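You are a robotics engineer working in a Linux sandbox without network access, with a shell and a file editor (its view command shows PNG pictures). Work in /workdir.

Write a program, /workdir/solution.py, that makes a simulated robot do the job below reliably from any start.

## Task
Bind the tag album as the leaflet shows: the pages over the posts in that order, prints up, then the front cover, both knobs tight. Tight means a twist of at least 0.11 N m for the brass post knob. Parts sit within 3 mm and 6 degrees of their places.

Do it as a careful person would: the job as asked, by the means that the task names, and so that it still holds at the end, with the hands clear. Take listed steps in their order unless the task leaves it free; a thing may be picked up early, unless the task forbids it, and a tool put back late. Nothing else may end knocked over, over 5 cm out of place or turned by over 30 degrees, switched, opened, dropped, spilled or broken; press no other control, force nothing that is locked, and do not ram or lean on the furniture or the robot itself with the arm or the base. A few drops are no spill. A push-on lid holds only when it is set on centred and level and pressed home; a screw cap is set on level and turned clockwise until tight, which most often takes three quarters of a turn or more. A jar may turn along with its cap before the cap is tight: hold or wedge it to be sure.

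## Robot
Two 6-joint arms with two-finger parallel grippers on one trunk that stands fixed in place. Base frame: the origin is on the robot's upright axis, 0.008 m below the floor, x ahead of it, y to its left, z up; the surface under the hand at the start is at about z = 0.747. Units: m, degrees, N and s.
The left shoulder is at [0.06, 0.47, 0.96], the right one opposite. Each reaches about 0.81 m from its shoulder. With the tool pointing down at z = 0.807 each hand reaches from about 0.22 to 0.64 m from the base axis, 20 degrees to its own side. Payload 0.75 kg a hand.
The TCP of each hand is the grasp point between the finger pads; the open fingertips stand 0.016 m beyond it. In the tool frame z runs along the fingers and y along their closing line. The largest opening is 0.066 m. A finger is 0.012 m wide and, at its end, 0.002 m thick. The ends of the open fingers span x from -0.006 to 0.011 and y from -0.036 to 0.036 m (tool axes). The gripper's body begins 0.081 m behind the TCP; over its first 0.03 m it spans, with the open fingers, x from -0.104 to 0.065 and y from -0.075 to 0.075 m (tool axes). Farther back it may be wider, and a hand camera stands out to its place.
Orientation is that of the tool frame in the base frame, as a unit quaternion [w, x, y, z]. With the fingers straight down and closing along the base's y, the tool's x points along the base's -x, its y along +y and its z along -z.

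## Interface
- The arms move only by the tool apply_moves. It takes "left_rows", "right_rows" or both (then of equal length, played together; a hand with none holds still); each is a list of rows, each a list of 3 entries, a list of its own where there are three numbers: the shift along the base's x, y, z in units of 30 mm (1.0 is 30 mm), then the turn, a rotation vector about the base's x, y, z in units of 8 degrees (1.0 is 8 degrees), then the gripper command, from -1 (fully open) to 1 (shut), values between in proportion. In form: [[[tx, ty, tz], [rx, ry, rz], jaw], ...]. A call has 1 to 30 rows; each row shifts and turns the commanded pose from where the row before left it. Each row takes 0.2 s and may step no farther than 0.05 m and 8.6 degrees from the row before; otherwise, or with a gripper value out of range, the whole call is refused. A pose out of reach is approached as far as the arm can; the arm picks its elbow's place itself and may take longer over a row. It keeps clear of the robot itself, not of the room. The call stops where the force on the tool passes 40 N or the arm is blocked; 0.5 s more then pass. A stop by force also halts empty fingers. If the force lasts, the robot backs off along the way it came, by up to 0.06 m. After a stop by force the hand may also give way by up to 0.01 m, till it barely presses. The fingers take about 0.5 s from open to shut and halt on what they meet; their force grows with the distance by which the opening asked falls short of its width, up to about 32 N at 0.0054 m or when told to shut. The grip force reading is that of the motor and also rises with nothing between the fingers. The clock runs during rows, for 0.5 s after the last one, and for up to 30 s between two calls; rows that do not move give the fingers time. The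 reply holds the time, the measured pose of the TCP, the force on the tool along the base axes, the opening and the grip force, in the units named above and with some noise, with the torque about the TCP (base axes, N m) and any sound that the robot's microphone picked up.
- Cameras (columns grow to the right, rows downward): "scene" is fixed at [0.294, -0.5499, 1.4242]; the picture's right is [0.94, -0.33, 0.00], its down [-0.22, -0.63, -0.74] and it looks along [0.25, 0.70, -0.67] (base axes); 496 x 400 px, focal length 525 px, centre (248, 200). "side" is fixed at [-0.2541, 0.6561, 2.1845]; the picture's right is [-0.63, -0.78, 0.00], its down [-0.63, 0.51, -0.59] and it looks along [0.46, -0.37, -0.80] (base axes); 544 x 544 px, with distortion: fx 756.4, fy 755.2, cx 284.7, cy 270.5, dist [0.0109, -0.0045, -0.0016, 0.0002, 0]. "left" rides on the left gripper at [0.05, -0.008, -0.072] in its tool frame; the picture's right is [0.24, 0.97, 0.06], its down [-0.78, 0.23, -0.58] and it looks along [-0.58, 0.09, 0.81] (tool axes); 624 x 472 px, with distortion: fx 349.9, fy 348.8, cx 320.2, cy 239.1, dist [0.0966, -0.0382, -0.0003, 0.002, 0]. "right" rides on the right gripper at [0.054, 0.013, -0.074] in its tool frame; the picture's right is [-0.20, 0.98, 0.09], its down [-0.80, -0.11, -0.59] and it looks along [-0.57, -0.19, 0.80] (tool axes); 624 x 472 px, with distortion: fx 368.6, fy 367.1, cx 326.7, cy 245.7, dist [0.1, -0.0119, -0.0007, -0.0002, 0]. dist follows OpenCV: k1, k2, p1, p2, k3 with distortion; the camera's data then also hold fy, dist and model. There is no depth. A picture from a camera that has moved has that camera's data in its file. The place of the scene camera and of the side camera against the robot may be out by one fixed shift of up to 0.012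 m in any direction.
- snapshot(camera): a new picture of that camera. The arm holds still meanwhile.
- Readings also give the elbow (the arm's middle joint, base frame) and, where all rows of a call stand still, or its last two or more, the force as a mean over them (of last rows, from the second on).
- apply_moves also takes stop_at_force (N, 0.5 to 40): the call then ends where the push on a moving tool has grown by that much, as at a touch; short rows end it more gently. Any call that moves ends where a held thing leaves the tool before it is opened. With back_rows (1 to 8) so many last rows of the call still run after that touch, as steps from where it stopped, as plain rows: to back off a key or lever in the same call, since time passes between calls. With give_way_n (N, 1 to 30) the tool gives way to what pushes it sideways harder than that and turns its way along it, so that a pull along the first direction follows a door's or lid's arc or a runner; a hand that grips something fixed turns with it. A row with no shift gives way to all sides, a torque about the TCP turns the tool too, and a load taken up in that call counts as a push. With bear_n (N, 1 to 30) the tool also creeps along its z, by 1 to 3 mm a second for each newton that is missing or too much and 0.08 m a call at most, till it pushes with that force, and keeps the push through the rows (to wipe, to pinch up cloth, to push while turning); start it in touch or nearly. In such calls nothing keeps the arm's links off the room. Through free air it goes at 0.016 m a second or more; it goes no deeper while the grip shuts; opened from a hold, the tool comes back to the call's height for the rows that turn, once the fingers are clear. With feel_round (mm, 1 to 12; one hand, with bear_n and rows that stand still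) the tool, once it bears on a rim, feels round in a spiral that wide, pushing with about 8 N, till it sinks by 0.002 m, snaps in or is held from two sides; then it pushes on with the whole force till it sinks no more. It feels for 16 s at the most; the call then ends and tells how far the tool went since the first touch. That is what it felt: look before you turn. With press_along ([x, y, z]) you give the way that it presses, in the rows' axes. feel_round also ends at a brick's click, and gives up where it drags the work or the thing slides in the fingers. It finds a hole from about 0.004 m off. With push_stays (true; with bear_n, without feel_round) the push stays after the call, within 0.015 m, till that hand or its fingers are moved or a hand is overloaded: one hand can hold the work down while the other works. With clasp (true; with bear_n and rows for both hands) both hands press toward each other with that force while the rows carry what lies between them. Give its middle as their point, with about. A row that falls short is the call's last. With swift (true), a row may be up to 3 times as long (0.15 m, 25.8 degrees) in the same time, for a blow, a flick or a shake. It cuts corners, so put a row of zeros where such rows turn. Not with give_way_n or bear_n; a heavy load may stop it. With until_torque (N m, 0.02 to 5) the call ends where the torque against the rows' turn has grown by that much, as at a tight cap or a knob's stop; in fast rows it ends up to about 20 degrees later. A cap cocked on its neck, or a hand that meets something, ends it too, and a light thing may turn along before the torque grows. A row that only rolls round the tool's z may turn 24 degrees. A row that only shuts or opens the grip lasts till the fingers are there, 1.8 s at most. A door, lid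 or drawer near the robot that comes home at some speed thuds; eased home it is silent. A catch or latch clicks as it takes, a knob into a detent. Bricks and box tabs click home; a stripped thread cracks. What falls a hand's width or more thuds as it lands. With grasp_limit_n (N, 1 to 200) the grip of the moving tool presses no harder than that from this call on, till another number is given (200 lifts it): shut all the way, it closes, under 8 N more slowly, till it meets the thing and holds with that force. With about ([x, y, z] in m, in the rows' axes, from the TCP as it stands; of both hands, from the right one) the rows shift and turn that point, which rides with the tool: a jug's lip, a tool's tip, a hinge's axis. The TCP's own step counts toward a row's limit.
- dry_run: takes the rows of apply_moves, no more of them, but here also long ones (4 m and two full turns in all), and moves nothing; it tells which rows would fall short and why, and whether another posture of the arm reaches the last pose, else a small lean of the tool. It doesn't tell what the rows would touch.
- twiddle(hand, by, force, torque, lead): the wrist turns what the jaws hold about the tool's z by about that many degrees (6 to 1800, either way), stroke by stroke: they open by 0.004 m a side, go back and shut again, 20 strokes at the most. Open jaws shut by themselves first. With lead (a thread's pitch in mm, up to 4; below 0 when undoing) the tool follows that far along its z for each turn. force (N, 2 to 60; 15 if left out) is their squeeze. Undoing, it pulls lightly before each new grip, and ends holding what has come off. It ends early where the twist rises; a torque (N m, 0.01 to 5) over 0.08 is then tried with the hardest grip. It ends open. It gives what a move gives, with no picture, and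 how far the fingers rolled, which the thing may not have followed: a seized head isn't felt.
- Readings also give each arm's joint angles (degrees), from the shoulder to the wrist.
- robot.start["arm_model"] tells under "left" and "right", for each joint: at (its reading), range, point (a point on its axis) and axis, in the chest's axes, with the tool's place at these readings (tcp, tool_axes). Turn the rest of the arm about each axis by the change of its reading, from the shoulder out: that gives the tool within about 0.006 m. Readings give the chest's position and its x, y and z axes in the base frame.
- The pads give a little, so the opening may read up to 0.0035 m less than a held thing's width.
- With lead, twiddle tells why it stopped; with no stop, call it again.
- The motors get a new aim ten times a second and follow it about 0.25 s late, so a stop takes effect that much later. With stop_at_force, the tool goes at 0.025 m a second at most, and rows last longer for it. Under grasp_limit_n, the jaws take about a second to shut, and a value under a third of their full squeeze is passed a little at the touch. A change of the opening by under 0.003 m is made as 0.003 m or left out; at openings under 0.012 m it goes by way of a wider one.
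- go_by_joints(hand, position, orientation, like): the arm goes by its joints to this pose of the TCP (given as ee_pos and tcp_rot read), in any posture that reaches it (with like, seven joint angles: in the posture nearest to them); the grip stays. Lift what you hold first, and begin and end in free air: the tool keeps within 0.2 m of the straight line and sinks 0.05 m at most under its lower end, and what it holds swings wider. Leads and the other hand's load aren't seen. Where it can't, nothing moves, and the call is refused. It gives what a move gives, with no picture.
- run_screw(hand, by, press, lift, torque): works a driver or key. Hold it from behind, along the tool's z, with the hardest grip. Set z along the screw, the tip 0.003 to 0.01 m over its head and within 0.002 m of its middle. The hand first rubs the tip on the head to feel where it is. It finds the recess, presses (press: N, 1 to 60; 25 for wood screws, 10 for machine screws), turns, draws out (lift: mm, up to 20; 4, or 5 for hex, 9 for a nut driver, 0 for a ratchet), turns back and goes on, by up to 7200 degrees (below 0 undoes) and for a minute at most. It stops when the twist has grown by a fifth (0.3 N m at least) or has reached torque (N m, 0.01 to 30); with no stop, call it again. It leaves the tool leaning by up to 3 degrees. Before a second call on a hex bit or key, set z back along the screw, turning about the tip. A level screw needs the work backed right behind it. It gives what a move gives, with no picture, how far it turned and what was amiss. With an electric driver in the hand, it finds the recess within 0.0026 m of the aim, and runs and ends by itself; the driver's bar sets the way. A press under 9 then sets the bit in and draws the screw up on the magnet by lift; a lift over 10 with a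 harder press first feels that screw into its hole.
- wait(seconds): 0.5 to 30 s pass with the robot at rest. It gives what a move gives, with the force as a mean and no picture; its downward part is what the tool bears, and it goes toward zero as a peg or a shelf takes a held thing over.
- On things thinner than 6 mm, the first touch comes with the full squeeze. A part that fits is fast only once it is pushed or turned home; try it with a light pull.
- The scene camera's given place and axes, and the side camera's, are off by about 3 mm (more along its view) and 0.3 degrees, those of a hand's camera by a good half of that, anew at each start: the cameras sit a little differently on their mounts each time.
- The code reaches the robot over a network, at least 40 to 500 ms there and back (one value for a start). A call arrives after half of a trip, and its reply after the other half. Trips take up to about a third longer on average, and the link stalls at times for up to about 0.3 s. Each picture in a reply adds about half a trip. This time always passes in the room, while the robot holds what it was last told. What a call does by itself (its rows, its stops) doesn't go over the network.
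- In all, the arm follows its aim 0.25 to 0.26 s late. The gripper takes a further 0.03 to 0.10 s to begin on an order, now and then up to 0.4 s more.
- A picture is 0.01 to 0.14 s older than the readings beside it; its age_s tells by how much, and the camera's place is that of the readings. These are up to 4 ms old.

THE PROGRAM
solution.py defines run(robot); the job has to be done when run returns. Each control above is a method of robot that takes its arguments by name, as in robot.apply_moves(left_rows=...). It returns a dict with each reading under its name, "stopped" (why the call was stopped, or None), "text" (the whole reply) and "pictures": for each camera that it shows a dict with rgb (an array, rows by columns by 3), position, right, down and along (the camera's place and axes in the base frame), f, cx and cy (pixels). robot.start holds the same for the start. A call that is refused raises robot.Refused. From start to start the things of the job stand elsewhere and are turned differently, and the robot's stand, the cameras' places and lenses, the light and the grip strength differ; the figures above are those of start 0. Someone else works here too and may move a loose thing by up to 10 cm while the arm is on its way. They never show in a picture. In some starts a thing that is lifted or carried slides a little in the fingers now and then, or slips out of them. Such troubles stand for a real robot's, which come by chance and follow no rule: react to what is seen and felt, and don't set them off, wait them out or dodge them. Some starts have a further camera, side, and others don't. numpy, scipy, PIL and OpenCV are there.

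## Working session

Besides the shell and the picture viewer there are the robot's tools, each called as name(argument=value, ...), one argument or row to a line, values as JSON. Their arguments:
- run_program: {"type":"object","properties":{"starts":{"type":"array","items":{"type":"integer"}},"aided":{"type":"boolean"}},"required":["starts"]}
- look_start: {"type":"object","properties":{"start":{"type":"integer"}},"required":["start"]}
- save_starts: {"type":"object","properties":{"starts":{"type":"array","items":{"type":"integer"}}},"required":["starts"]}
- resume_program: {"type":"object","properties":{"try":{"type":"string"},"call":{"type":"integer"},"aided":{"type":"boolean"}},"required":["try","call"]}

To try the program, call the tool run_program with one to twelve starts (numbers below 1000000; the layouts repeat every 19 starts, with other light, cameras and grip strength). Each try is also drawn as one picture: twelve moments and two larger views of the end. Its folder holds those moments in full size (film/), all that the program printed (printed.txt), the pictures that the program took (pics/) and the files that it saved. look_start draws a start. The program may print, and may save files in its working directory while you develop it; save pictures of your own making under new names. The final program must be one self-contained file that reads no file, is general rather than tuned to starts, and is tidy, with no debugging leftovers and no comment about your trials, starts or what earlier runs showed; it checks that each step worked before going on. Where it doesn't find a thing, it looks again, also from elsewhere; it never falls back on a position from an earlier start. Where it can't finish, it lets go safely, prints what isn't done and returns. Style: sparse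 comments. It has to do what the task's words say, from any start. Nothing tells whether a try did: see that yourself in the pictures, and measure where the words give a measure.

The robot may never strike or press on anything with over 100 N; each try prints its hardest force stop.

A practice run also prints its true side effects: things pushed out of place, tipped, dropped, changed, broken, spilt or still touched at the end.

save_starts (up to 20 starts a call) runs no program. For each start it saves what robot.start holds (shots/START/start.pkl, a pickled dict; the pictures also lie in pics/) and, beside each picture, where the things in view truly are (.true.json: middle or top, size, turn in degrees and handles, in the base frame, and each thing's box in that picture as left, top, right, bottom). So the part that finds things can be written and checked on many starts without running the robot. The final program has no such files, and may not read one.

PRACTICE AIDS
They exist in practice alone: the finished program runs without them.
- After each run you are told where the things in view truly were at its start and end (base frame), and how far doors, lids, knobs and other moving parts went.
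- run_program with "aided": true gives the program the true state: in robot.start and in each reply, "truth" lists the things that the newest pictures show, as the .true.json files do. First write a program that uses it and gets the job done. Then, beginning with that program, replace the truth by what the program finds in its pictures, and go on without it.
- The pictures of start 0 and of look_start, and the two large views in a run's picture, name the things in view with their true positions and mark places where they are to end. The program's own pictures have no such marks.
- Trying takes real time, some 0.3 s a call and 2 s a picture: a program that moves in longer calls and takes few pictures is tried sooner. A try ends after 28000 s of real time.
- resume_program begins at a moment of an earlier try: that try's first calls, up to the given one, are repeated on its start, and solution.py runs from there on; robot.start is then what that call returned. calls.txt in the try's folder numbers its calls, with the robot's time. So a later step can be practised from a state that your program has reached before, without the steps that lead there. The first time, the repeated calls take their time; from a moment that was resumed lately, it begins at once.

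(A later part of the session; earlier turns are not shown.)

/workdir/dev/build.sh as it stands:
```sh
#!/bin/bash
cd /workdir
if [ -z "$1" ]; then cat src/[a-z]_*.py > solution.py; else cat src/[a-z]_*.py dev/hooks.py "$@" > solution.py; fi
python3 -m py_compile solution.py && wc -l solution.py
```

```bash
cd /workdir && sed -n 1380,1845p solution.py
```

```text
        self.seize(arm, part, grasp)
        held = inv(arm.at()) @ part.T
        arm.load, arm.held = part, shift(y=-held[1, 3]) @ held if part is self.knob else squared(held, 0)
        if part is self.knob:
            self.in_hand(arm, arm.look())
        self.rise(arm, 0.3)

    def let_go(self, arm):
        part, arm.load = arm.load, None
        part.T = arm.at() @ arm.held
        arm.grip(self.opening(part))

    def put(self, arm, T):
        """Sets the held part down on the table."""
        part = arm.load
        self.travel(arm, self.aloft(arm, T @ inv(arm.held)))
        self.in_hand(arm, arm.look())
        goal = T @ inv(arm.held)
        touch = max(apply(goal, TIPS)[2], self.table + 6 * MM * abs(goal[2, 0]) - MM)
        arm.go(arm.above(goal, TIPS, (self.clear(arm) - self.table) / 2), speed=0.4)
        self.touch_down(arm, touch - 6 * MM)
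        z = T[2, 3] + min(arm.tips()[2] - touch, 2 * MM)
        arm.press(0)
        self.let_go(arm)
        place = np.r_[part.T[:2, 3], z]
        part.T = knob_at(place, T[:3, 2]) if part is self.knob else flat(place, yaw_of(part.T))

    def lying(self, part, places):
        """Poses of a part that lies at these places, lengthwise from the robot, the smaller turn first."""
        yaws = (0, 90, -90, 180) if part is self.knob else (90, -90)
        yaws = sorted(np.array(yaws) * DEG, key=lambda yaw: abs(wrap(yaw - yaw_of(part.T))))
        return [flat((x, y, self.table + part.shape.thick * self.scale), yaw) for x, y in places for yaw in yaws]

    def in_the_way(self, part, T):
        half = part.shape.half * self.scale + [16 * MM, 12 * MM]
        for other in self.others(part):
            rim = outline(*np.outer(other.shape.half * self.scale, [-1, 1]).ravel(), 5 * MM)[1]
            if np.any(np.all(np.abs(apply(inv(T) @ other.T, rim)[:, :2]) < half, 1)):
                return other
        return None

    def free_places(self, arm, part):
        places = [(0.28, arm.sign * y) for y in (0.15, 0.22, 0.29, 0.36)]
        return [T for T in self.lying(part, places) if not self.in_the_way(part, T)]

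    def carry(self, part, places):
        """Moves a part to one of the poses that places(arm, part) gives."""
        plan = self.choose(part, lambda arm: [[T] for T in places(arm, part)], any_way=True)
        if plan is None:
            self.drag(part)
            raise Trouble(f'{part.name} cannot be taken where it lies')
        arm, grasp, (goal,) = plan
        self.take(arm, part, grasp)
        self.put(arm, goal)

    def stand_up(self, knob):
        """Brings a toppled knob into the open, or there gives it a quarter turn by swinging the hand over it."""
        def places(arm, _):
            return [knob_at(apply(T, -top), -Z if axis[2] < -0.5 else Y * arm.sign) @ shift(*top)
                    for T in self.free_places(arm, knob) if 0.2 < abs(T[1, 3]) < 0.3]

        arm, axis, top = self.nearest_arms(knob.T)[0], knob.T[:3, 2], Z * KNOB.thick * self.scale / 2
        if all(strays(T, knob.T, slack(20, 15, 5, 15)) for T in places(arm, knob)):
            return self.carry(knob, places)
        yaw = arm.sign * 90 * DEG if axis[2] < -0.5 else heading(knob.T)
        before, after = (tips_at(apply(knob.T, -top), yaw, lean * DEG) @ shift(z=3 * MM) for lean in (-45, 45))
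        self.take(arm, knob, inv(knob.T) @ before)
        self.put(arm, after @ arm.held)

    def stroke(self, start, end, yaw):
        """Presses the fingertips on a point, and moves them from there to another."""
        for lean, arm in itertools.product((0, 10, 20, -30, 30, 40, 50), self.nearest_arms(shift(*start))):
            out = start - arm.shoulder
            way = yaw if lean == 0 else np.arctan2(out[1], out[0]) * (lean > 0)
            A, B = tips_at(start, way, lean * DEG), tips_at(end - Z * 4 * MM, way, lean * DEG)
            if arm.can(A) and arm.can(B):
                arm.opening = 14 * MM
                self.travel(arm, self.aloft(arm, A))
                self.lower(arm, A, TIPS, 2 * MM, 14 * MM)
                arm.swing(TIPS, start[2] - 4 * MM, True)
                arm.follow([arm.solve(shift(*p - end) @ B, arm.q) for p in np.linspace(start, end, 10)], touching=True)
                self.rise(arm)
                arm.opening = OPEN
                return
        raise Trouble('a part is out of reach')

    def drag(self, part):
        """Draws a leaning, far or hemmed-in part into the open."""
        pile = Z * self.height() * (part is self.album)
        start = part.T[:3, 3]
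        way = min((start - other.T[:3, 3] for other in self.others(part)), key=norm, default=X)
        if tilt_of(part.T) > 15 * DEG:
            way = part.T[:3, 2]
        elif norm(way) > 0.11 or start[0] < 0.27:
            way = [0.32, 0.8 * start[1], 0] - start
        end = np.r_[start[:2] + unit(way[:2]) * 45 * MM, self.table + part.shape.thick * self.scale]
        part.T, part.lost, part.snags = flat(end, yaw_of(part.T)), True, []
        self.stroke(start + pile, end + pile, wrap(2 * np.arctan2(way[1], way[0])) / 2)


# ---------------------------------------------------------------- the job

FOR_PAGES, FOR_KNOBS = (0.31, 0.0), (0.29, 0.0)
WIND, ENTERED = 150 * DEG, 1.8 * MM
SEATED, TIGHT, AMPLY_TIGHT = 0.06, 0.12, 0.17
TRIES = 12


class Job(Hands):
    def __init__(self, robot):
        super().__init__(robot)
        self.binder = None

    def attempt(self, step, *args):
        """Does a step, and after any trouble frees the hands and begins it anew."""
        trouble = None
        for _ in range(TRIES):
            try:
                if trouble:
                    self.free_hands()
                return step(*args)
            except Trouble as error:
                trouble = error
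        raise trouble

    def free_hands(self):
        self.binder = None
        for arm in sorted(self.arms, key=lambda arm: arm.bracing):
            part = arm.load
            if part and arm.grip(0) > 8 * MM:
                for T in self.free_places(arm, part):
                    if arm.load and arm.can(T @ inv(arm.held)):
                        self.put(arm, T)
                if arm.load:
                    self.touch_down(arm, self.table)
            if arm.load:
                self.let_go(arm)
                part.T, part.lost = flat(np.r_[part.T[:2, 3], self.table + 10 * MM], yaw_of(part.T)), True
            elif arm.bracing:
                self.unbrace(arm)
            elif arm.opening < NARROW:
                arm.grip(NARROW)
            self.rise(arm)

    def over_album(self, arm):
        hands = [tips_at(self.album.T[:3, 3], yaw_of(self.album.T) + side * 90 * DEG) for side in (-1, 1)]
        return arm.within_reach(min(hands, key=lambda T: abs(heading(T))))

    def see_album(self, arm):
        arm.opening = OPEN
        view = self.inspect(arm, self.album, self.over_album(arm))
        self.level_album(arm)
        return view

    def level_album(self, arm):
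        """Takes the album's height as the median of what this arm has seen."""
        arm.levels.append(self.album.T[2, 3])
        self.album.T[2, 3], self.binder = np.median(arm.levels), arm
        if self.better_places():
            raise Trouble('the album has moved')

    def better_places(self):
        """Where the album should go, if it isn't there: lengthwise for the pages, crosswise for the knobs."""
        if self.front in self.stack:
            T = flat((*FOR_KNOBS, self.table + BACK.thick * self.scale), 0)
            return [T] if strays(T, self.album.T, slack(25, 25, 20, 20)) else []
        return self.lying(self.album, [FOR_PAGES]) if norm(self.album.T[:2, 3] - FOR_PAGES) > 0.03 else []

    def bring_album(self):
        self.find(self.album)
        places = self.better_places()
        if places:
            other = self.in_the_way(self.album, places[0])
            if other:
                self.carry(other, self.free_places)
            self.arms[0].levels, self.arms[1].levels = [], []
            self.carry(self.album, lambda arm, part: places)

    def fetch(self, part, seats):
        """Takes a part so that it can be set down in one of these poses on the album."""
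        def goals(arm):
            return [[raised(self.album.T @ seat, dz) for dz in (self.height() - 0.04, 0.015)] for seat in seats]

        self.find(part)
        if not self.choose(part, goals):
            self.carry(part, self.free_places)
        plan = self.choose(part, goals)
        if plan is None:
            raise Trouble(f'{part.name} cannot be brought to the album')
        arm, grasp, _ = plan
        if arm is not self.binder:
            self.see_album(arm)
        self.take(arm, part, grasp)
        return arm

    def fit_posts(self, views, which):
        """The posts' fit where they are expected, unless one that sets out from nearby is clearly better."""
        above = self.height() + 0.5 * MM if self.front in self.stack else -np.inf
        poses = [self.album.T] + [shift(*d) @ self.album.T for d in ring(6) * 4 * MM]
        fits = [BrassFit(views, self.posts(which), T, slack(3, 0.4, 0.1, 1.5), (14, 8, 5, 3, 3), above) for T in poses]
        return max(fits, key=lambda fit: fit.hits.sum() + 8 * (fit is fits[0]))

    def see_posts(self, arm, seat, which):
        """Measures the posts from close by, past the part in the hand."""
        tips = (HOLES + Z * POST_H) * self.scale
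        rims = apply(self.album.T, tips)[:, None] + ring(8) * 4 * MM
        views, unseen = [], which
        for span, k in itertools.product((0.05, 0.09), which):
            if k not in unseen:
                continue
            over = raised(self.album.T @ seat, 13 * MM) @ inv(arm.held)
            T = next(self.vantages(arm, over, rims[k], span, 250 * span), None)
            if T is None:
                raise Trouble(f'{arm.load.name} has turned in the hand')
            if norm(arm.at()[:2, 3] - over[:2, 3]) > 0.1:
                self.travel(arm, self.aloft(arm, T))
            arm.go(T, speed=0.5)
            view = arm.look()
            if self.in_hand(arm, view):
                self.blot_load(arm, view)
                views.append(view)
                posts = self.fit_posts(views, which)
                unseen = [k for k, hits in zip(which, posts.hits) if hits < 10 or not any(
                    v.shows(v.pix(apply(inv(v.T), rims[k]))).all()
                    and brass_share(v, apply(posts.T, tips[k]) + ring(8) * POST_R) > 0.15 for v in views)]
        if unseen == which:
            raise Trouble('the posts are not where they were')
        self.album.T = levelled(posts.T)

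    def offer(self, arm, seat, which):
        """Brings the held part's holes over the tips of these posts; gives the holes' middle and the tips' height."""
        self.see_posts(arm, seat, which)
        tip = (HOLES[which].mean(0) + Z * POST_H) * self.scale
        entry, point = self.album.T @ seat @ inv(arm.held), apply(arm.held @ inv(seat), tip)
        z = apply(self.album.T, tip)[2]
        self.lower(arm, entry, point, 1.2 * MM, 10 * MM)
        arm.swing(point, z + 4 * MM)
        arm.aim(entry, point, 0.6 * MM)
        return point, z

    def thread(self, arm, part, seat):
        """Slides a held part over the posts and down to the stack."""
        for _ in range(3):
            point, z = self.offer(arm, seat, BOTH)
            if arm.swing(point, z - 6.5 * MM, True) > z - 4.5 * MM:
                arm.swing(point, z - 7.5 * MM, True, 1.5 * MM)
            seen = self.in_hand(arm, arm.look())
            if seen and apply(part.T, (HOLES - Z * part.shape.thick) * self.scale)[:, 2].max() < z - 3 * MM:
                break
            arm.swing(point, z + 13 * MM)
        else:
            raise Trouble(f'{part.name} does not go over the posts')
        goal = raised(self.album.T, self.height() + part.shape.thick * self.scale) @ inv(arm.held)
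        floor = self.album.T[2, 3] + self.height() + 6 * MM * abs(goal[2, 0])
        arm.go(raised(goal, max(floor - apply(goal, TIPS)[2], 0) + 3 * MM), speed=0.15, touching=True)
        self.let_go(arm)

    def bind(self, part):
        """Lays a page or the front cover on the stack."""
        self.find(part)
        if not self.on_posts(part):
            if norm((part.T - self.album.T)[:2, 3]) < 0.09:
                self.carry(part, self.free_places)
            self.bring_album()
            seat = shift(z=(POST_H + part.shape.thick) * self.scale)
            self.thread(self.fetch(part, [seat]), part, seat)
        arm = min(self.arms, key=lambda arm: norm(arm.tips() - part.T[:3, 3]))
        self.stack.append(part)
        try:
            part.T = raised(self.album.T, self.height())
            self.inspect(arm, part, self.over_album(arm))
            if not self.on_posts(part):
                raise Trouble(f'{part.name} is not on the posts')
            if part.T[2, 3] > self.album.T[2, 3] + self.height() + 2.5 * MM or tilt_of(part.T) > 4 * DEG:
                spine = apply(part.T, HOLES.mean(0) * 0.6)
                self.stroke(spine, np.r_[spine[:2], self.album.T[2, 3] + self.height()], heading(self.over_album(arm)))
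                raise Trouble(f'{part.name} sticks on the posts')
        except Trouble:
            self.stack.pop()
            raise
        arm.levels.append(part.T[2, 3] - self.height())
        self.album.T = flat(np.r_[part.T[:2, 3], np.median(arm.levels)], yaw_of(part.T))

    def wound_back(self, arm, T):
        """This hand pose, rolled back as far as the wrist allows."""
        return arm.at(np.r_[arm.solve(T)[:5], -WIND * arm.spin])

    def set_on(self, arm, seat, k, stir=0.0):
        """Lowers the knob on a post and leans on it; tells how far below the post's tip its foot has got."""
        held = arm.held
        point, z = self.offer(arm, seat, [k])
        if arm.swing(point, z - 6 * MM, True) > z - ENTERED and stir:
            arm.swing(point, z - 5 * MM, True, stir)
        arm.press(3)
        self.in_hand(arm, arm.look())
        if strays(held, arm.held, slack(1.2, 1, 5, 5)):
            raise Trouble('the knob has slid in the hand')
        return z - apply(arm.at(), point)[2]

    def cap(self, k):
        """Starts a knob on a post. A touch with the knob's rim first tells how deep it sits in the fingers."""
        top = (HOLES[k] + Z * (POST_H + KNOB.thick)) * self.scale
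        self.find(self.knob)
        for _ in range(4):
            if tilt_of(self.knob.T) > 45 * DEG:
                self.stand_up(self.knob)
        arm = self.fetch(self.knob, [flat(top, yaw * DEG) for yaw in (0, 90, -90)])
        arm.held, hand = squared(arm.held, 1), self.wound_back(arm, tips_at(apply(self.album.T, top)))
        seat = flat(top, yaw_of(inv(self.album.T) @ hand @ arm.held))
        depth = self.set_on(arm, seat @ shift(y=4.5 * MM), k)
        if abs(depth) > 3.5 * MM:
            raise Trouble('the knob does not meet its post')
        sight = apply(arm.held, -Z * KNOB.thick / 2) - arm.eye()[:3, 3]
        arm.held = shift(*-sight * depth / sight[2]) @ arm.held
        for aside in (0, 0), (0, 0), (1, 0), (-1, 0), (0, 1), (0, -1):
            arm.swing(TIPS, arm.tips()[2] + 12 * MM)
            if ENTERED < self.set_on(arm, seat @ shift(*np.array(aside) * MM), k, 1.2 * MM) < 6 * MM:
                break
        else:
            raise Trouble('the knob does not go on its post')
        arm.roll(WIND - arm.winding())
        arm.press(0)
        self.let_go(arm)
        self.knob = Part(KNOB, None, self.knob.name)

    def capped(self, arm, k):
        """Whether a knob shows on post k."""
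        for _ in range(3):
            view = self.see_album(arm)
            T, body = shift(*self.post_points([k], self.height() + 16 * MM)[0]), KNOB.body * self.scale
            if view.shows(view.pix(apply(inv(view.T) @ T, body))).mean() > 0.85:
                break
        return BrassFit([view], [body], T, slack(2, 2, 0.1, 0.1)).hits[0] >= 19

    def brace(self, arm, k):
        """Holds the album on the table by the end far from post k, leaning out of the other hand's way."""
        end = -np.sign(HOLES[k, 1])
        grasp = tips_at([0, end * 37 * MM * self.scale, 0], end * 90 * DEG, -43 * DEG)
        self.seize(arm, self.album, grasp)
        arm.bracing = True
        if abs(arm.width - 2 * BACK.half[0] * self.scale) > 5 * MM:
            raise Trouble('the album is not in the hand')

    def unbrace(self, arm):
        self.withdraw(arm.other)
        arm.grip(OPEN)
        arm.bracing = False
        arm.go(arm.at() @ shift(z=-0.05), speed=0.3)

    def reach_knob(self, arm, k):
        """Brings the open fingers over a knob on its post; gives their tips' place in the bracing hand's frame."""
        def hand():
            return tips_at(self.post_points([k], self.height() + 6 * MM)[0], -arm.sign * 90 * DEG)

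        arm.opening = OPEN
        self.travel(arm, self.aloft(arm, hand()))
        if not self.spot(self.album, arm.look()):
            raise Trouble('the album is not where it was')
        self.level_album(arm)
        arm.opening = NARROW
        self.lower(arm, hand(), TIPS, 1.5 * MM, 16 * MM)
        return apply(inv(arm.other.at()) @ hand(), TIPS)

    def grip_knob(self, arm, centre):
        """Winds the wrist back and takes a new grip, centred and clear of the cover."""
        arm.roll(-WIND - arm.winding())
            goal = apply(arm.other.at(), centre)
            if norm((goal - arm.tips()) @ arm.at()[:3, :3] / [1, 1.3, 1.6]) < (1.1 + 0.2 * n) * MM:
                break
            if n == 6:
                raise Trouble('the fingers do not get round a knob')
            self.lower(arm, self.wound_back(arm, tips_at(goal)), TIPS, 0.6 * MM, 15 * MM)
            arm.swing(TIPS, goal[2] + 5 * MM)
            arm.swing(TIPS, goal[2], True)
        if abs(arm.grip(0, HARDEST) - 2 * KNOB.half[0] * self.scale) > 3 * MM:
            raise Trouble('the knob is not on its post')

    def run_down(self, arm, centre):
        """Turns the knob while it runs freely; gives the twist at the end and the centre that the hand circled."""
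        poses, twist = [], 0
        while arm.winding() < WIND - 8 * DEG and twist < SEATED:
            poses.append(inv(arm.other.at()) @ arm.at())
            twist = arm.roll(min(22 * DEG, WIND - arm.winding()))
            if twist > SEATED:
                twist = min(twist, arm.roll(4 * DEG) * 1.3)
            else:
                arm.idle_torques.append(arm.torque)
        if len(poses) > 7:
            poses = arm.other.at() @ poses
            rows = np.vstack([np.c_[np.eye(2), T[:2, :2]] for T in poses])
            circle = np.linalg.lstsq(rows, np.ravel([apply(T, TIPS)[:2] for T in poses]), rcond=None)[0]
            centre = apply(inv(arm.other.at()), np.r_[circle[:2], apply(arm.other.at(), centre)[2]])
        return twist, centre

    def tighten(self, arm, centre):
        """Turns a seated knob in small steps till it is amply tight or the fingers slip; gives the highest twist."""
        def offset():
            return apply(inv(arm.at()) @ arm.other.at(), centre)[0]

        start, twists, best = offset(), [arm.roll(4 * DEG)], 0
        for _ in range(11):
            if best >= AMPLY_TIGHT or abs(offset() - start) > 1.8 * MM or arm.winding() > WIND + 8 * DEG:
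                break
            twists.append(arm.roll(4 * DEG))
            best = max(best, np.mean(twists[-2:]))
        return best

    def fasten(self, k):
        """Runs a knob down its post and tightens it, while the other hand keeps the album from turning along."""
        self.bring_album()
        arm = self.nearest_arms(shift(*self.post_points([k], 0)[0]))[0]
        if not self.capped(arm.other, k):
            self.cap(k)
            if not self.capped(arm.other, k):
                raise Trouble('the knob has not stayed on its post')
        self.brace(arm.other, k)
        centre = self.reach_knob(arm, k)
        twists = [0]
        for _ in range(16):
            self.grip_knob(arm, centre)
            twist, centre = self.run_down(arm, centre) if twists[-1] < SEATED else (SEATED, centre)
            if twist >= SEATED:
                twist = self.tighten(arm, centre) if arm.winding() < WIND - 20 * DEG else SEATED
            arm.roll(-1 * DEG)
            arm.grip(NARROW)
            if twist >= AMPLY_TIGHT or min(twist, max(twists[-3:])) >= TIGHT:
                return self.unbrace(arm.other)
            twists.append(twist)
        raise Trouble('a knob does not get tight')

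    def withdraw(self, arm):
        self.rise(arm)
        self.dismiss(arm)
        arm.play()

    def park(self):
        for arm in self.arms:
            self.withdraw(arm)

    def steps(self):
        yield 'finding the parts', self.survey
        yield 'reading the leaflet', self.read_leaflet
        for part in [*self.pages, self.front]:
            yield f'laying {part.name}', self.bind, part
        for k, name in enumerate(('first', 'second')):
            yield f'screwing the {name} knob on', self.fasten, k
        yield 'clearing the hands', self.park


def run(robot):
    job = Job(robot)
    for name, *step in job.steps():
        try:
            job.attempt(*step)
        except (Trouble, robot.Refused) as trouble:
            print(f'Not done: {name} and all that follows it, since {trouble}.')
            try:
                job.attempt(job.free_hands)
                job.attempt(job.park)
            except (Trouble, robot.Refused):
                print('Not done: clearing the hands.')
            return
    print('The album is bound.')
```

```bash
cd /workdir && dev/build.sh && grep -n "open(\|pickle\|print(" solution.py; cp solution.py final_v1.py; ls
```

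```text
1843 solution.py
1145:    def spot_print(self, view, part, T):
1163:            T = self.spot_print(view, self.stack[-1], raised(self.album.T, self.height()))
1224:            T = self.spot_knob(view) if part is self.knob else self.spot_print(view, part, part.T)
1836:            print(f'Not done: {name} and all that follows it, since {trouble}.')
1841:                print('Not done: clearing the hands.')
1843:    print('The album is bound.')
__pycache__
dev
final_v1.py
old
pics
runs
shots
solution.py
src
src_ctx2
src_ctx5
src_ctx6
src_ctx7
src_ctx8
start0
v
```

run_program(
  starts=[30109,30110,30111,30112,30113,30114],
  aided=false,
)

```text
start 30109: the program ran to its end; ended at 1162 s after 804 calls; force stops 0; side effects: none; picture: runs/047_start30109/film.png
truly, at the start (base frame, m): album back cover middle [0.509, 0.032, 0.773], turned -10.0 degrees; blue album page middle [0.519, 0.209, 0.768], turned -58.0 degrees; yellow album page middle [0.626, -0.108, 0.767], turned 90.0 degrees; red album page middle [0.614, -0.202, 0.767], turned -71.0 degrees; green album page middle [0.631, 0.326, 0.768], turned -90.0 degrees; pink album page middle [0.645, 0.222, 0.768], turned 107.0 degrees; purple album page middle [0.506, 0.309, 0.768], turned -42.0 degrees; orange album page middle [0.481, -0.093, 0.767], turned 85.0 degrees; album front cover middle [0.473, -0.186, 0.767], turned 85.0 degrees; brass post knob middle [0.598, -0.268, 0.763], turned -170.0 degrees; brass post knob middle [0.486, -0.258, 0.763], turned 123.0 degrees; cover board middle [0.541, -0.176, 0.757], turned -95.0 degrees
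truly, at the end (base frame, m): album back cover middle [0.285, -0.004, 0.773], turned -4.0 degrees; blue album page middle [0.286, 0.001, 0.756], turned -4.0 degrees; yellow album page middle [0.285, -0.001, 0.76], turned -5.0 degrees; red album page middle [0.285, 0.001, 0.765], turned -5.0 degrees; green album page middle [0.286, 0.0, 0.769], turned -4.0 degrees; pink album page middle [0.286, 0.001, 0.774], turned -4.0 degrees; purple album page middle [0.286, 0.0, 0.778], turned -4.0 degrees; orange album page middle [0.285, -0.001, 0.782], turned -5.0 degrees; album front cover middle [0.286, -0.004, 0.787], turned -5.0 degrees; brass post knob middle [0.264, -0.033, 0.797], turned -15.0 degrees; brass post knob middle [0.269, 0.028, 0.797], turned -74.0 degrees; page board middle [0.576, 0.265, 0.757], turned -83.0 degrees; cover board middle [0.541, -0.178, 0.757], turned -96.0 degrees; yellow t-shirt middle [0.367, -0.639, 0.777], its own corners (two of the hem, then the upper outer ends) [[0.429, -0.657, 0.75], [0.401, -0.57, 0.75], [0.371, -0.543, 0.75], [0.41, -0.721, 0.75]], the middle of its top edge [0.267, -0.617, 0.75], 20% lying open
The album is bound.

start 30110: the program ran to its end; ended at 1164 s after 860 calls; force stops 0; side effects: none; picture: runs/047_start30110/film.png
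truly, at the start (base frame, m): album back cover middle [0.48, 0.092, 0.762], turned 95.0 degrees; blue album page middle [0.596, 0.339, 0.757], turned 102.0 degrees; yellow album page middle [0.611, 0.239, 0.757], turned 99.0 degrees; red album page middle [0.607, -0.16, 0.755], turned -69.0 degrees; green album page middle [0.461, 0.318, 0.757], turned -71.0 degrees; pink album page middle [0.456, -0.185, 0.755], turned -74.0 degrees; purple album page middle [0.443, -0.085, 0.755], turned 78.0 degrees; orange album page middle [0.475, 0.214, 0.757], turned 114.0 degrees; album front cover middle [0.588, -0.059, 0.756], turned 101.0 degrees; brass post knob middle [0.585, -0.26, 0.752], turned -171.0 degrees; brass post knob middle [0.505, -0.273, 0.752], turned 73.0 degrees; cover board middle [0.527, -0.153, 0.745], turned -81.0 degrees; page board middle [0.531, 0.275, 0.746], turned -80.0 degrees
truly, at the end (base frame, m): album back cover middle [0.287, 0.0, 0.761], turned -2.0 degrees; blue album page middle [0.287, 0.004, 0.744], turned -1.0 degrees; yellow album page middle [0.287, 0.005, 0.749], turned -1.0 degrees; red album page middle [0.287, 0.004, 0.753], turned -1.0 degrees; green album page middle [0.287, 0.005, 0.757], turned -1.0 degrees; pink album page middle [0.287, 0.004, 0.762], turned -1.0 degrees; purple album page middle [0.287, 0.005, 0.766], turned -1.0 degrees; orange album page middle [0.287, 0.004, 0.771], turned -1.0 degrees; album front cover middle [0.286, -0.001, 0.775], turned -2.0 degrees; brass post knob middle [0.268, -0.03, 0.785], turned 71.0 degrees; brass post knob middle [0.269, 0.031, 0.785], turned -44.0 degrees; page board middle [0.531, 0.275, 0.746], turned -80.0 degrees; cover board middle [0.527, -0.153, 0.745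], turned -81.0 degrees; yellow t-shirt middle [0.331, -0.615, 0.765], its own corners (two of the hem, then the upper outer ends) [[0.394, -0.633, 0.739], [0.366, -0.546, 0.739], [0.336, -0.519, 0.738], [0.374, -0.697, 0.738]], the middle of its top edge [0.231, -0.593, 0.739], 20% lying open
The album is bound.

start 30111: the program ran to its end; ended at 1307 s after 906 calls; force stops 0; side effects: none; picture: runs/047_start30111/film.png
truly, at the start (base frame, m): album back cover middle [0.474, 0.016, 0.761], turned -167.0 degrees; blue album page middle [0.609, -0.188, 0.755], turned -97.0 degrees; yellow album page middle [0.526, 0.25, 0.753], turned -63.0 degrees; red album page middle [0.51, 0.15, 0.753], turned 86.0 degrees; green album page middle [0.483, -0.167, 0.755], turned 79.0 degrees; pink album page middle [0.637, 0.123, 0.753], turned 73.0 degrees; purple album page middle [0.595, -0.287, 0.755], turned -90.0 degrees; orange album page middle [0.464, -0.262, 0.755], turned -110.0 degrees; album front cover middle [0.667, 0.217, 0.754], turned -100.0 degrees; brass post knob middle [0.539, -0.368, 0.751], turned 176.0 degrees; brass post knob middle [0.459, -0.334, 0.751], turned -110.0 degrees; cover board middle [0.531, -0.258, 0.744], turned -99.0 degrees
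truly, at the end (base frame, m): album back cover middle [0.286, -0.006, 0.761], turned -1.0 degrees; blue album page middle [0.287, -0.001, 0.743], turned -1.0 degrees; yellow album page middle [0.286, -0.002, 0.748], turned -1.0 degrees; red album page middle [0.287, -0.001, 0.752], turned -1.0 degrees; green album page middle [0.286, -0.001, 0.757], turned -1.0 degrees; pink album page middle [0.286, -0.001, 0.762], turned -1.0 degrees; purple album page middle [0.286, -0.002, 0.767], turned -1.0 degrees; orange album page middle [0.286, -0.001, 0.771], turned -1.0 degrees; album front cover middle [0.286, -0.005, 0.776], turned -1.0 degrees; brass post knob middle [0.267, 0.028, 0.786], turned -22.0 degrees; brass post knob middle [0.266, -0.038, 0.786], turned 30.0 degrees; cover board middle [0.534, -0.259, 0.744], turned -99.0 degrees; page board middle [0.582, 0.184, 0.743], turned -102.0 degrees; yellow t-shirt middle [0.292, -0.697, 0.763], its own corners (two of the hem, then the upper outer ends) [[0.353, -0.721, 0.737], [0.332, -0.632, 0.737], [0.305, -0.602, 0.736], [0.328, -0.783, 0.736]], the middle of its top edge [0.195, -0.667, 0.737], 20% lying open
The album is bound.

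start 30112: the program ran to its end; ended at 1486 s after 903 calls; force stops 0; side effects: none; picture: runs/047_start30112/film.png
truly, at the start (base frame, m): album back cover middle [0.514, -0.048, 0.77], turned -38.0 degrees; blue album page middle [0.66, -0.184, 0.763], turned 85.0 degrees; yellow album page middle [0.51, -0.264, 0.763], turned -81.0 degrees; red album page middle [0.639, 0.159, 0.761], turned -78.0 degrees; green album page middle [0.489, 0.14, 0.761], turned 87.0 degrees; pink album page middle [0.625, 0.253, 0.761], turned -59.0 degrees; purple album page middle [0.52, -0.178, 0.763], turned -83.0 degrees; orange album page middle [0.658, -0.276, 0.763], turned 104.0 degrees; album front cover middle [0.478, 0.236, 0.762], turned -70.0 degrees; brass post knob middle [0.631, -0.333, 0.76], turned -175.0 degrees; brass post knob middle [0.51, -0.319, 0.76], turned 35.0 degrees; cover board middle [0.581, -0.258, 0.752], turned -94.0 degrees; page board middle [0.552, 0.198, 0.751], turned -84.0 degrees
truly, at the end (base frame, m): album back cover middle [0.286, 0.001, 0.77], turned -4.0 degrees; blue album page middle [0.286, 0.005, 0.752], turned -4.0 degrees; yellow album page middle [0.285, 0.006, 0.756], turned -4.0 degrees; red album page middle [0.286, 0.006, 0.761], turned -4.0 degrees; green album page middle [0.286, 0.006, 0.766], turned -4.0 degrees; pink album page middle [0.286, 0.006, 0.771], turned -4.0 degrees; purple album page middle [0.286, 0.005, 0.775], turned -4.0 degrees; orange album page middle [0.286, 0.005, 0.78], turned -4.0 degrees; album front cover middle [0.286, 0.002, 0.785], turned -4.0 degrees; brass post knob middle [0.264, -0.03, 0.795], turned 27.0 degrees; brass post knob middle [0.268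, 0.035, 0.795], turned -119.0 degrees; cover board middle [0.581, -0.258, 0.752], turned -94.0 degrees; page board middle [0.552, 0.198, 0.751], turned -84.0 degrees; yellow t-shirt middle [0.413, -0.724, 0.772], its own corners (two of the hem, then the upper outer ends) [[0.476, -0.739, 0.746], [0.443, -0.654, 0.746], [0.412, -0.628, 0.745], [0.461, -0.804, 0.745]], the middle of its top edge [0.312, -0.709, 0.746], 20% lying open
The album is bound.

start 30113: the program ran to its end; ended at 1064 s after 766 calls; force stops 0; side effects: none; picture: runs/047_start30113/film.png
truly, at the start (base frame, m): album back cover middle [0.461, -0.04, 0.764], turned -50.0 degrees; blue album page middle [0.632, -0.208, 0.758], turned -78.0 degrees; yellow album page middle [0.499, -0.217, 0.758], turned 60.0 degrees; red album page middle [0.628, -0.31, 0.758], turned 113.0 degrees; green album page middle [0.501, 0.198, 0.759], turned -107.0 degrees; pink album page middle [0.614, 0.063, 0.759], turned 55.0 degrees; purple album page middle [0.472, 0.104, 0.759], turned -96.0 degrees; orange album page middle [0.494, -0.319, 0.758], turned -62.0 degrees; album front cover middle [0.645, 0.151, 0.759], turned -102.0 degrees; brass post knob middle [0.626, -0.4, 0.754], turned -44.0 degrees; brass post knob middle [0.541, -0.378, 0.754], turned -92.0 degrees; cover board middle [0.563, -0.297, 0.747], turned -87.0 degrees; page board middle [0.556, 0.13, 0.748], turned -108.0 degrees; leaflet middle [0.828, -0.078, 0.872], turned -91.0 degrees
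truly, at the end (base frame, m): album back cover middle [0.291, -0.005, 0.764], turned -3.0 degrees; blue album page middle [0.291, -0.002, 0.747], turned -3.0 degrees; yellow album page middle [0.291, -0.002, 0.751], turned -3.0 degrees; red album page middle [0.291, -0.001, 0.756], turned -3.0 degrees; green album page middle [0.292, -0.001, 0.76], turned -3.0 degrees; pink album page middle [0.291, -0.003, 0.765], turned -4.0 degrees; purple album page middle [0.29, -0.002, 0.769], turned -4.0 degrees; orange album page middle [0.29, -0.002, 0.774], turned -4.0 degrees; album front cover middle [0.291, -0.006, 0.778], turned -3.0 degrees; brass post knob middle [0.271, -0.035, 0.788], turned -57.0 degrees; brass post knob middle [0.274, 0.026, 0.788], turned -97.0 degrees; cover board middle [0.563, -0.297, 0.747], turned -87.0 degrees; page board middle [0.556, 0.13, 0.748], turned -108.0 degrees
The album is bound.

start 30114: the program ran to its end; ended at 1460 s after 775 calls; force stops 0; side effects: none; picture: runs/047_start30114/film.png
truly, at the start (base frame, m): album back cover middle [0.471, 0.068, 0.759], turned 57.0 degrees; blue album page middle [0.627, 0.283, 0.752], turned -104.0 degrees; yellow album page middle [0.615, -0.067, 0.752], turned -56.0 degrees; red album page middle [0.493, 0.311, 0.752], turned 73.0 degrees; green album page middle [0.603, 0.186, 0.752], turned 71.0 degrees; pink album page middle [0.517, -0.221, 0.752], turned -66.0 degrees; purple album page middle [0.483, -0.122, 0.752], turned 94.0 degrees; orange album page middle [0.468, 0.22, 0.752], turned -84.0 degrees; album front cover middle [0.65, -0.166, 0.753], turned -79.0 degrees; brass post knob middle [0.647, -0.283, 0.749], turned -105.0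 degrees; brass post knob middle [0.599, -0.268, 0.749], turned 54.0 degrees; cover board middle [0.575, -0.181, 0.741], turned -71.0 degrees; page board middle [0.545, 0.252, 0.741], turned -102.0 degrees; yellow t-shirt middle [0.445, -0.657, 0.761], its own corners (two of the hem, then the upper outer ends) [[0.509, -0.668, 0.734], [0.472, -0.584, 0.734], [0.439, -0.561, 0.734], [0.498, -0.734, 0.734]], the middle of its top edge [0.344, -0.647, 0.734], 20% lying open
truly, at the end (base frame, m): album back cover middle [0.287, 0.004, 0.759], turned -1.0 degrees; blue album page middle [0.286, 0.007, 0.74], turned -1.0 degrees; yellow album page middle [0.287, 0.008, 0.745], turned 0.0 degrees; red album page middle [0.286, 0.007, 0.75], turned -1.0 degrees; green album page middle [0.286, 0.008, 0.755], turned -1.0 degrees; pink album page middle [0.287, 0.007, 0.759], turned -1.0 degrees; purple album page middle [0.286, 0.009, 0.764], turned -1.0 degrees; orange album page middle [0.286, 0.007, 0.769], turned 0.0 degrees; album front cover middle [0.287, 0.005, 0.774], turned -1.0 degrees; brass post knob middle [0.266, -0.029, 0.784], turned 30.0 degrees; brass post knob middle [0.267, 0.037, 0.784], turned -166.0 degrees; page board middle [0.545, 0.252, 0.741], turned -102.0 degrees; cover board middle [0.575, -0.181, 0.741], turned -71.0 degrees; yellow t-shirt middle [0.445, -0.657, 0.761], its own corners (two of the hem, then the upper outer ends) [[0.509, -0.668, 0.734], [0.472, -0.584, 0.734], [0.439, -0.561, 0.734], [0.498, -0.734, 0.734]], the middle of its top edge [0.344, -0.647, 0.734], 20% lying open
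The album is bound.
```

View /workdir/runs/047_start30112/film.png

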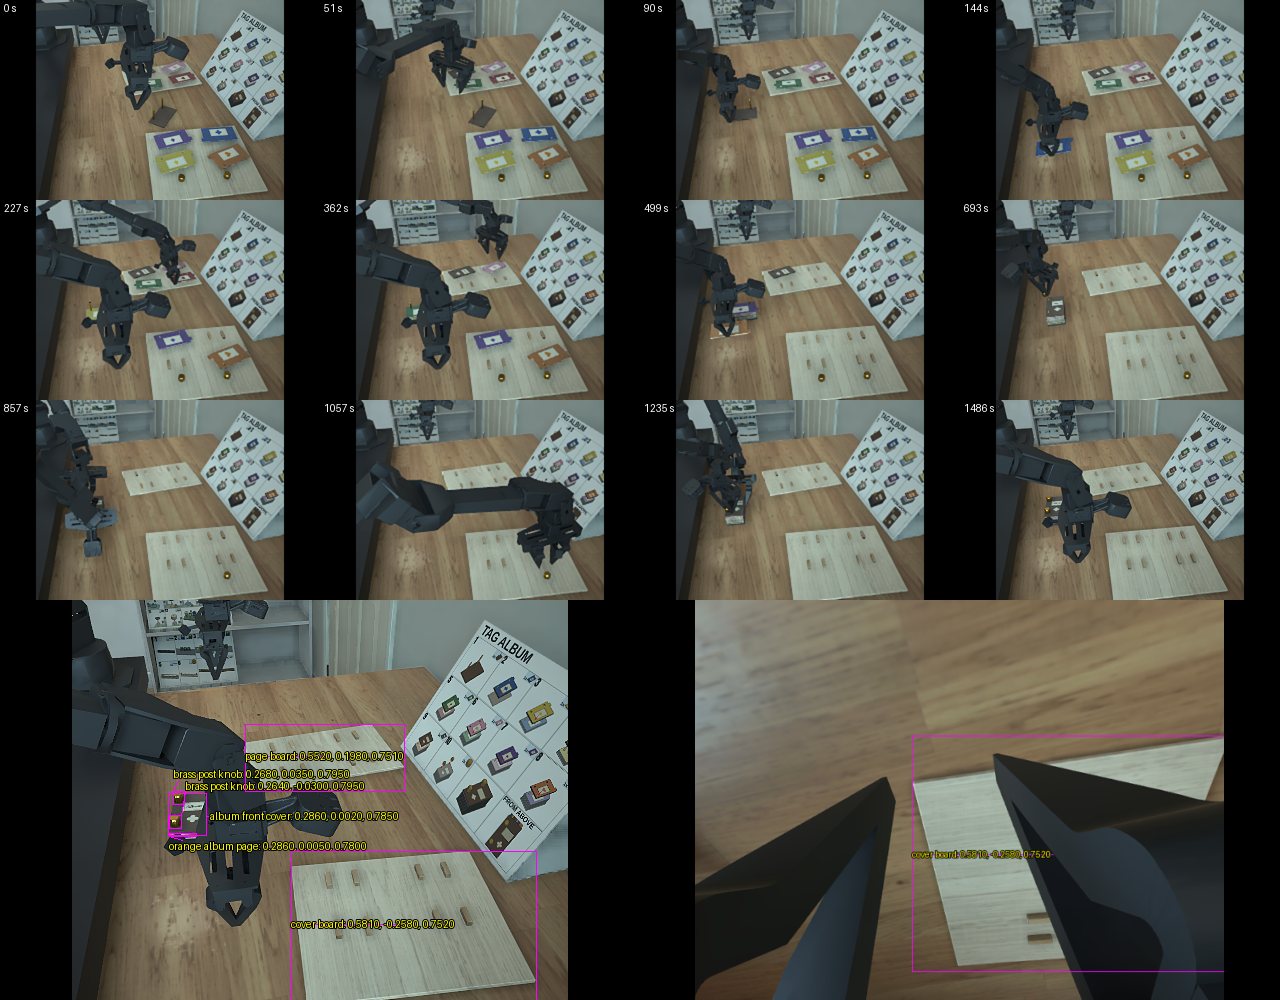

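```bash
cd /workdir && ls runs/047_start30112 && ls runs/047_start30112/pics | head -60 && head -c 1500 runs/047_start30112/calls.txt && tail -n 40 runs/047_start30112/calls.txt | cut -c1-260; cat dev/show.py
```

```text
calls.txt
film
film.png
pics
printed.txt
solution.py
000_left.json
000_left.png
000_right.json
000_right.png
000_scene.json
000_scene.png
000_side.json
000_side.png
001_left.json
001_left.png
002_right.json
002_right.png
004_left.json
004_left.png
005_right.json
005_right.png
008_left.json
008_left.png
009_right.json
009_right.png
011_left.json
011_left.png
012_right.json
012_right.png
015_left.json
015_left.png
016_right.json
016_right.png
019_left.json
019_left.png
020_right.json
020_right.png
023_left.json
023_left.png
024_right.json
024_right.png
026_left.json
026_left.png
028_right.json
028_right.png
031_left.json
031_left.png
033_left.json
033_left.png
037_right.json
037_right.png
040_right.json
040_right.png
042_right.json
042_right.png
045_right.json
045_right.png
047_right.json
047_right.png
052_right.json
052_right.png
059_right.json
059_right.png
071_right.json
071_right.png
1 0.2 s snapshot
2 0.8 s snapshot
3 2.8 s apply_moves
4 3.1 s snapshot
5 4.0 s snapshot
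6 6.5 s apply_moves
7 6.8 s snapshot
8 8.0 s snapshot
9 11.0 s apply_moves
10 11.3 s snapshot
11 12.3 s snapshot
12 16.0 s apply_moves
13 16.4 s snapshot
14 17.2 s snapshot
15 20.6 s apply_moves
16 21.0 s snapshot
17 21.9 s snapshot
18 25.7 s apply_moves
19 26.0 s snapshot
20 26.9 s snapshot
21 30.7 s apply_moves
22 31.0 s snapshot
23 31.8 s snapshot
24 37.7 s apply_moves
25 38.0 s snapshot
26 41.0 s apply_moves
27 41.4 s snapshot
28 45.0 s apply_moves
29 47.8 s apply_moves
30 48.2 s snapshot
31 51.0 s apply_moves
32 51.4 s snapshot
33 55.3 s apply_moves
34 55.6 s snapshot
35 57.7 s apply_moves
36 58.1 s snapshot
37 61.6 s apply_moves
38 61.9 s snapshot
39 63.6 s apply_moves
40 65.6 s apply_moves
41 67.5 s apply_moves
42 67.9 s snapshot
43 70.1 s apply_moves
44 71.5 s apply_moves
45 74.4 s apply_moves
46 78.5 s apply_moves
47 78.8 s snapshot
48 81.0 s apply_moves
49 82.9 s apply_moves
50 84.8 s apply_moves
51 86.8 s apply_moves
52 87.9 s apply_moves
53 89.8 s apply_moves
54 92.3 s apply_moves
55 95.7 s apply_moves
56 96.0 s snapshot
57 97.7 s apply_moves
58 99.5 s apply_moves
59 101.4 s apply_moves
60 101.8 s snapshot
61 103.8 s apply_moves
62 105.3 s apply_moves
63 108.1 s apply_moves
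64 114.2 s apply_moves
65 114.5 s snapshot
66 116.7 s apply_moves
67 118.6 s apply_moves
68 120.4 s apply_moves
69 122.4 s apply_moves
70 123.5 s apply_moves
71 124.7 s apply_moves
72 127.0 s apply_moves
73 864 1426.5 s apply_moves
865 1427.5 s apply_moves
866 1428.5 s apply_moves
867 1429.7 s apply_moves
868 1430.8 s apply_moves
869 1431.8 s apply_moves
870 1432.8 s apply_moves
871 1434.0 s apply_moves
872 1435.0 s apply_moves
873 1436.7 s apply_moves
874 1440.4 s apply_moves
875 1442.1 s apply_moves
876 1443.9 s apply_moves
877 1445.8 s apply_moves
878 1447.6 s apply_moves
879 1449.3 s apply_moves
880 1450.9 s apply_moves
881 1452.6 s apply_moves
882 1454.5 s apply_moves
883 1456.1 s apply_moves
884 1457.6 s apply_moves
885 1458.8 s apply_moves
886 1459.8 s apply_moves
887 1460.9 s apply_moves
888 1462.1 s apply_moves
889 1463.2 s apply_moves
890 1464.2 s apply_moves
891 1465.3 s apply_moves
892 1466.4 s apply_moves
893 1467.4 s apply_moves
894 1468.4 s apply_moves
895 1469.5 s apply_moves
896 1470.5 s apply_moves
897 1472.2 s apply_moves
898 1474.1 s apply_moves
899 1477.1 s apply_moves
900 1478.2 s apply_moves
901 1480.4 s apply_moves
902 1482.3 s apply_moves
903 1486.2 s apply_moves
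exec(open('/workdir/dev/lib.py').read())
A=pics(sys.argv[1]); want=eval(sys.argv[2]); w=int(sys.argv[3]) if len(sys.argv)>3 else 474
E=[e for e in A if e['n'] in want]
sheet([e['pic']['rgb'][:,:,::-1] for e in E],'/workdir/v/a.png',min(len(E),1900//w),(w,w*472//624),[e['tag'] for e in E])
for e in E:
    if len(sys.argv)>4: print(e['tag'],'tips',apply(e['hand'],Z*TIP)/MM,e['width'],[(t['name'][:10],t['centre'],t.get('yaw'),t.get('tilt')) for t in e['truth'] or [] if any(k in t['name'] for k in sys.argv[4:])])
```

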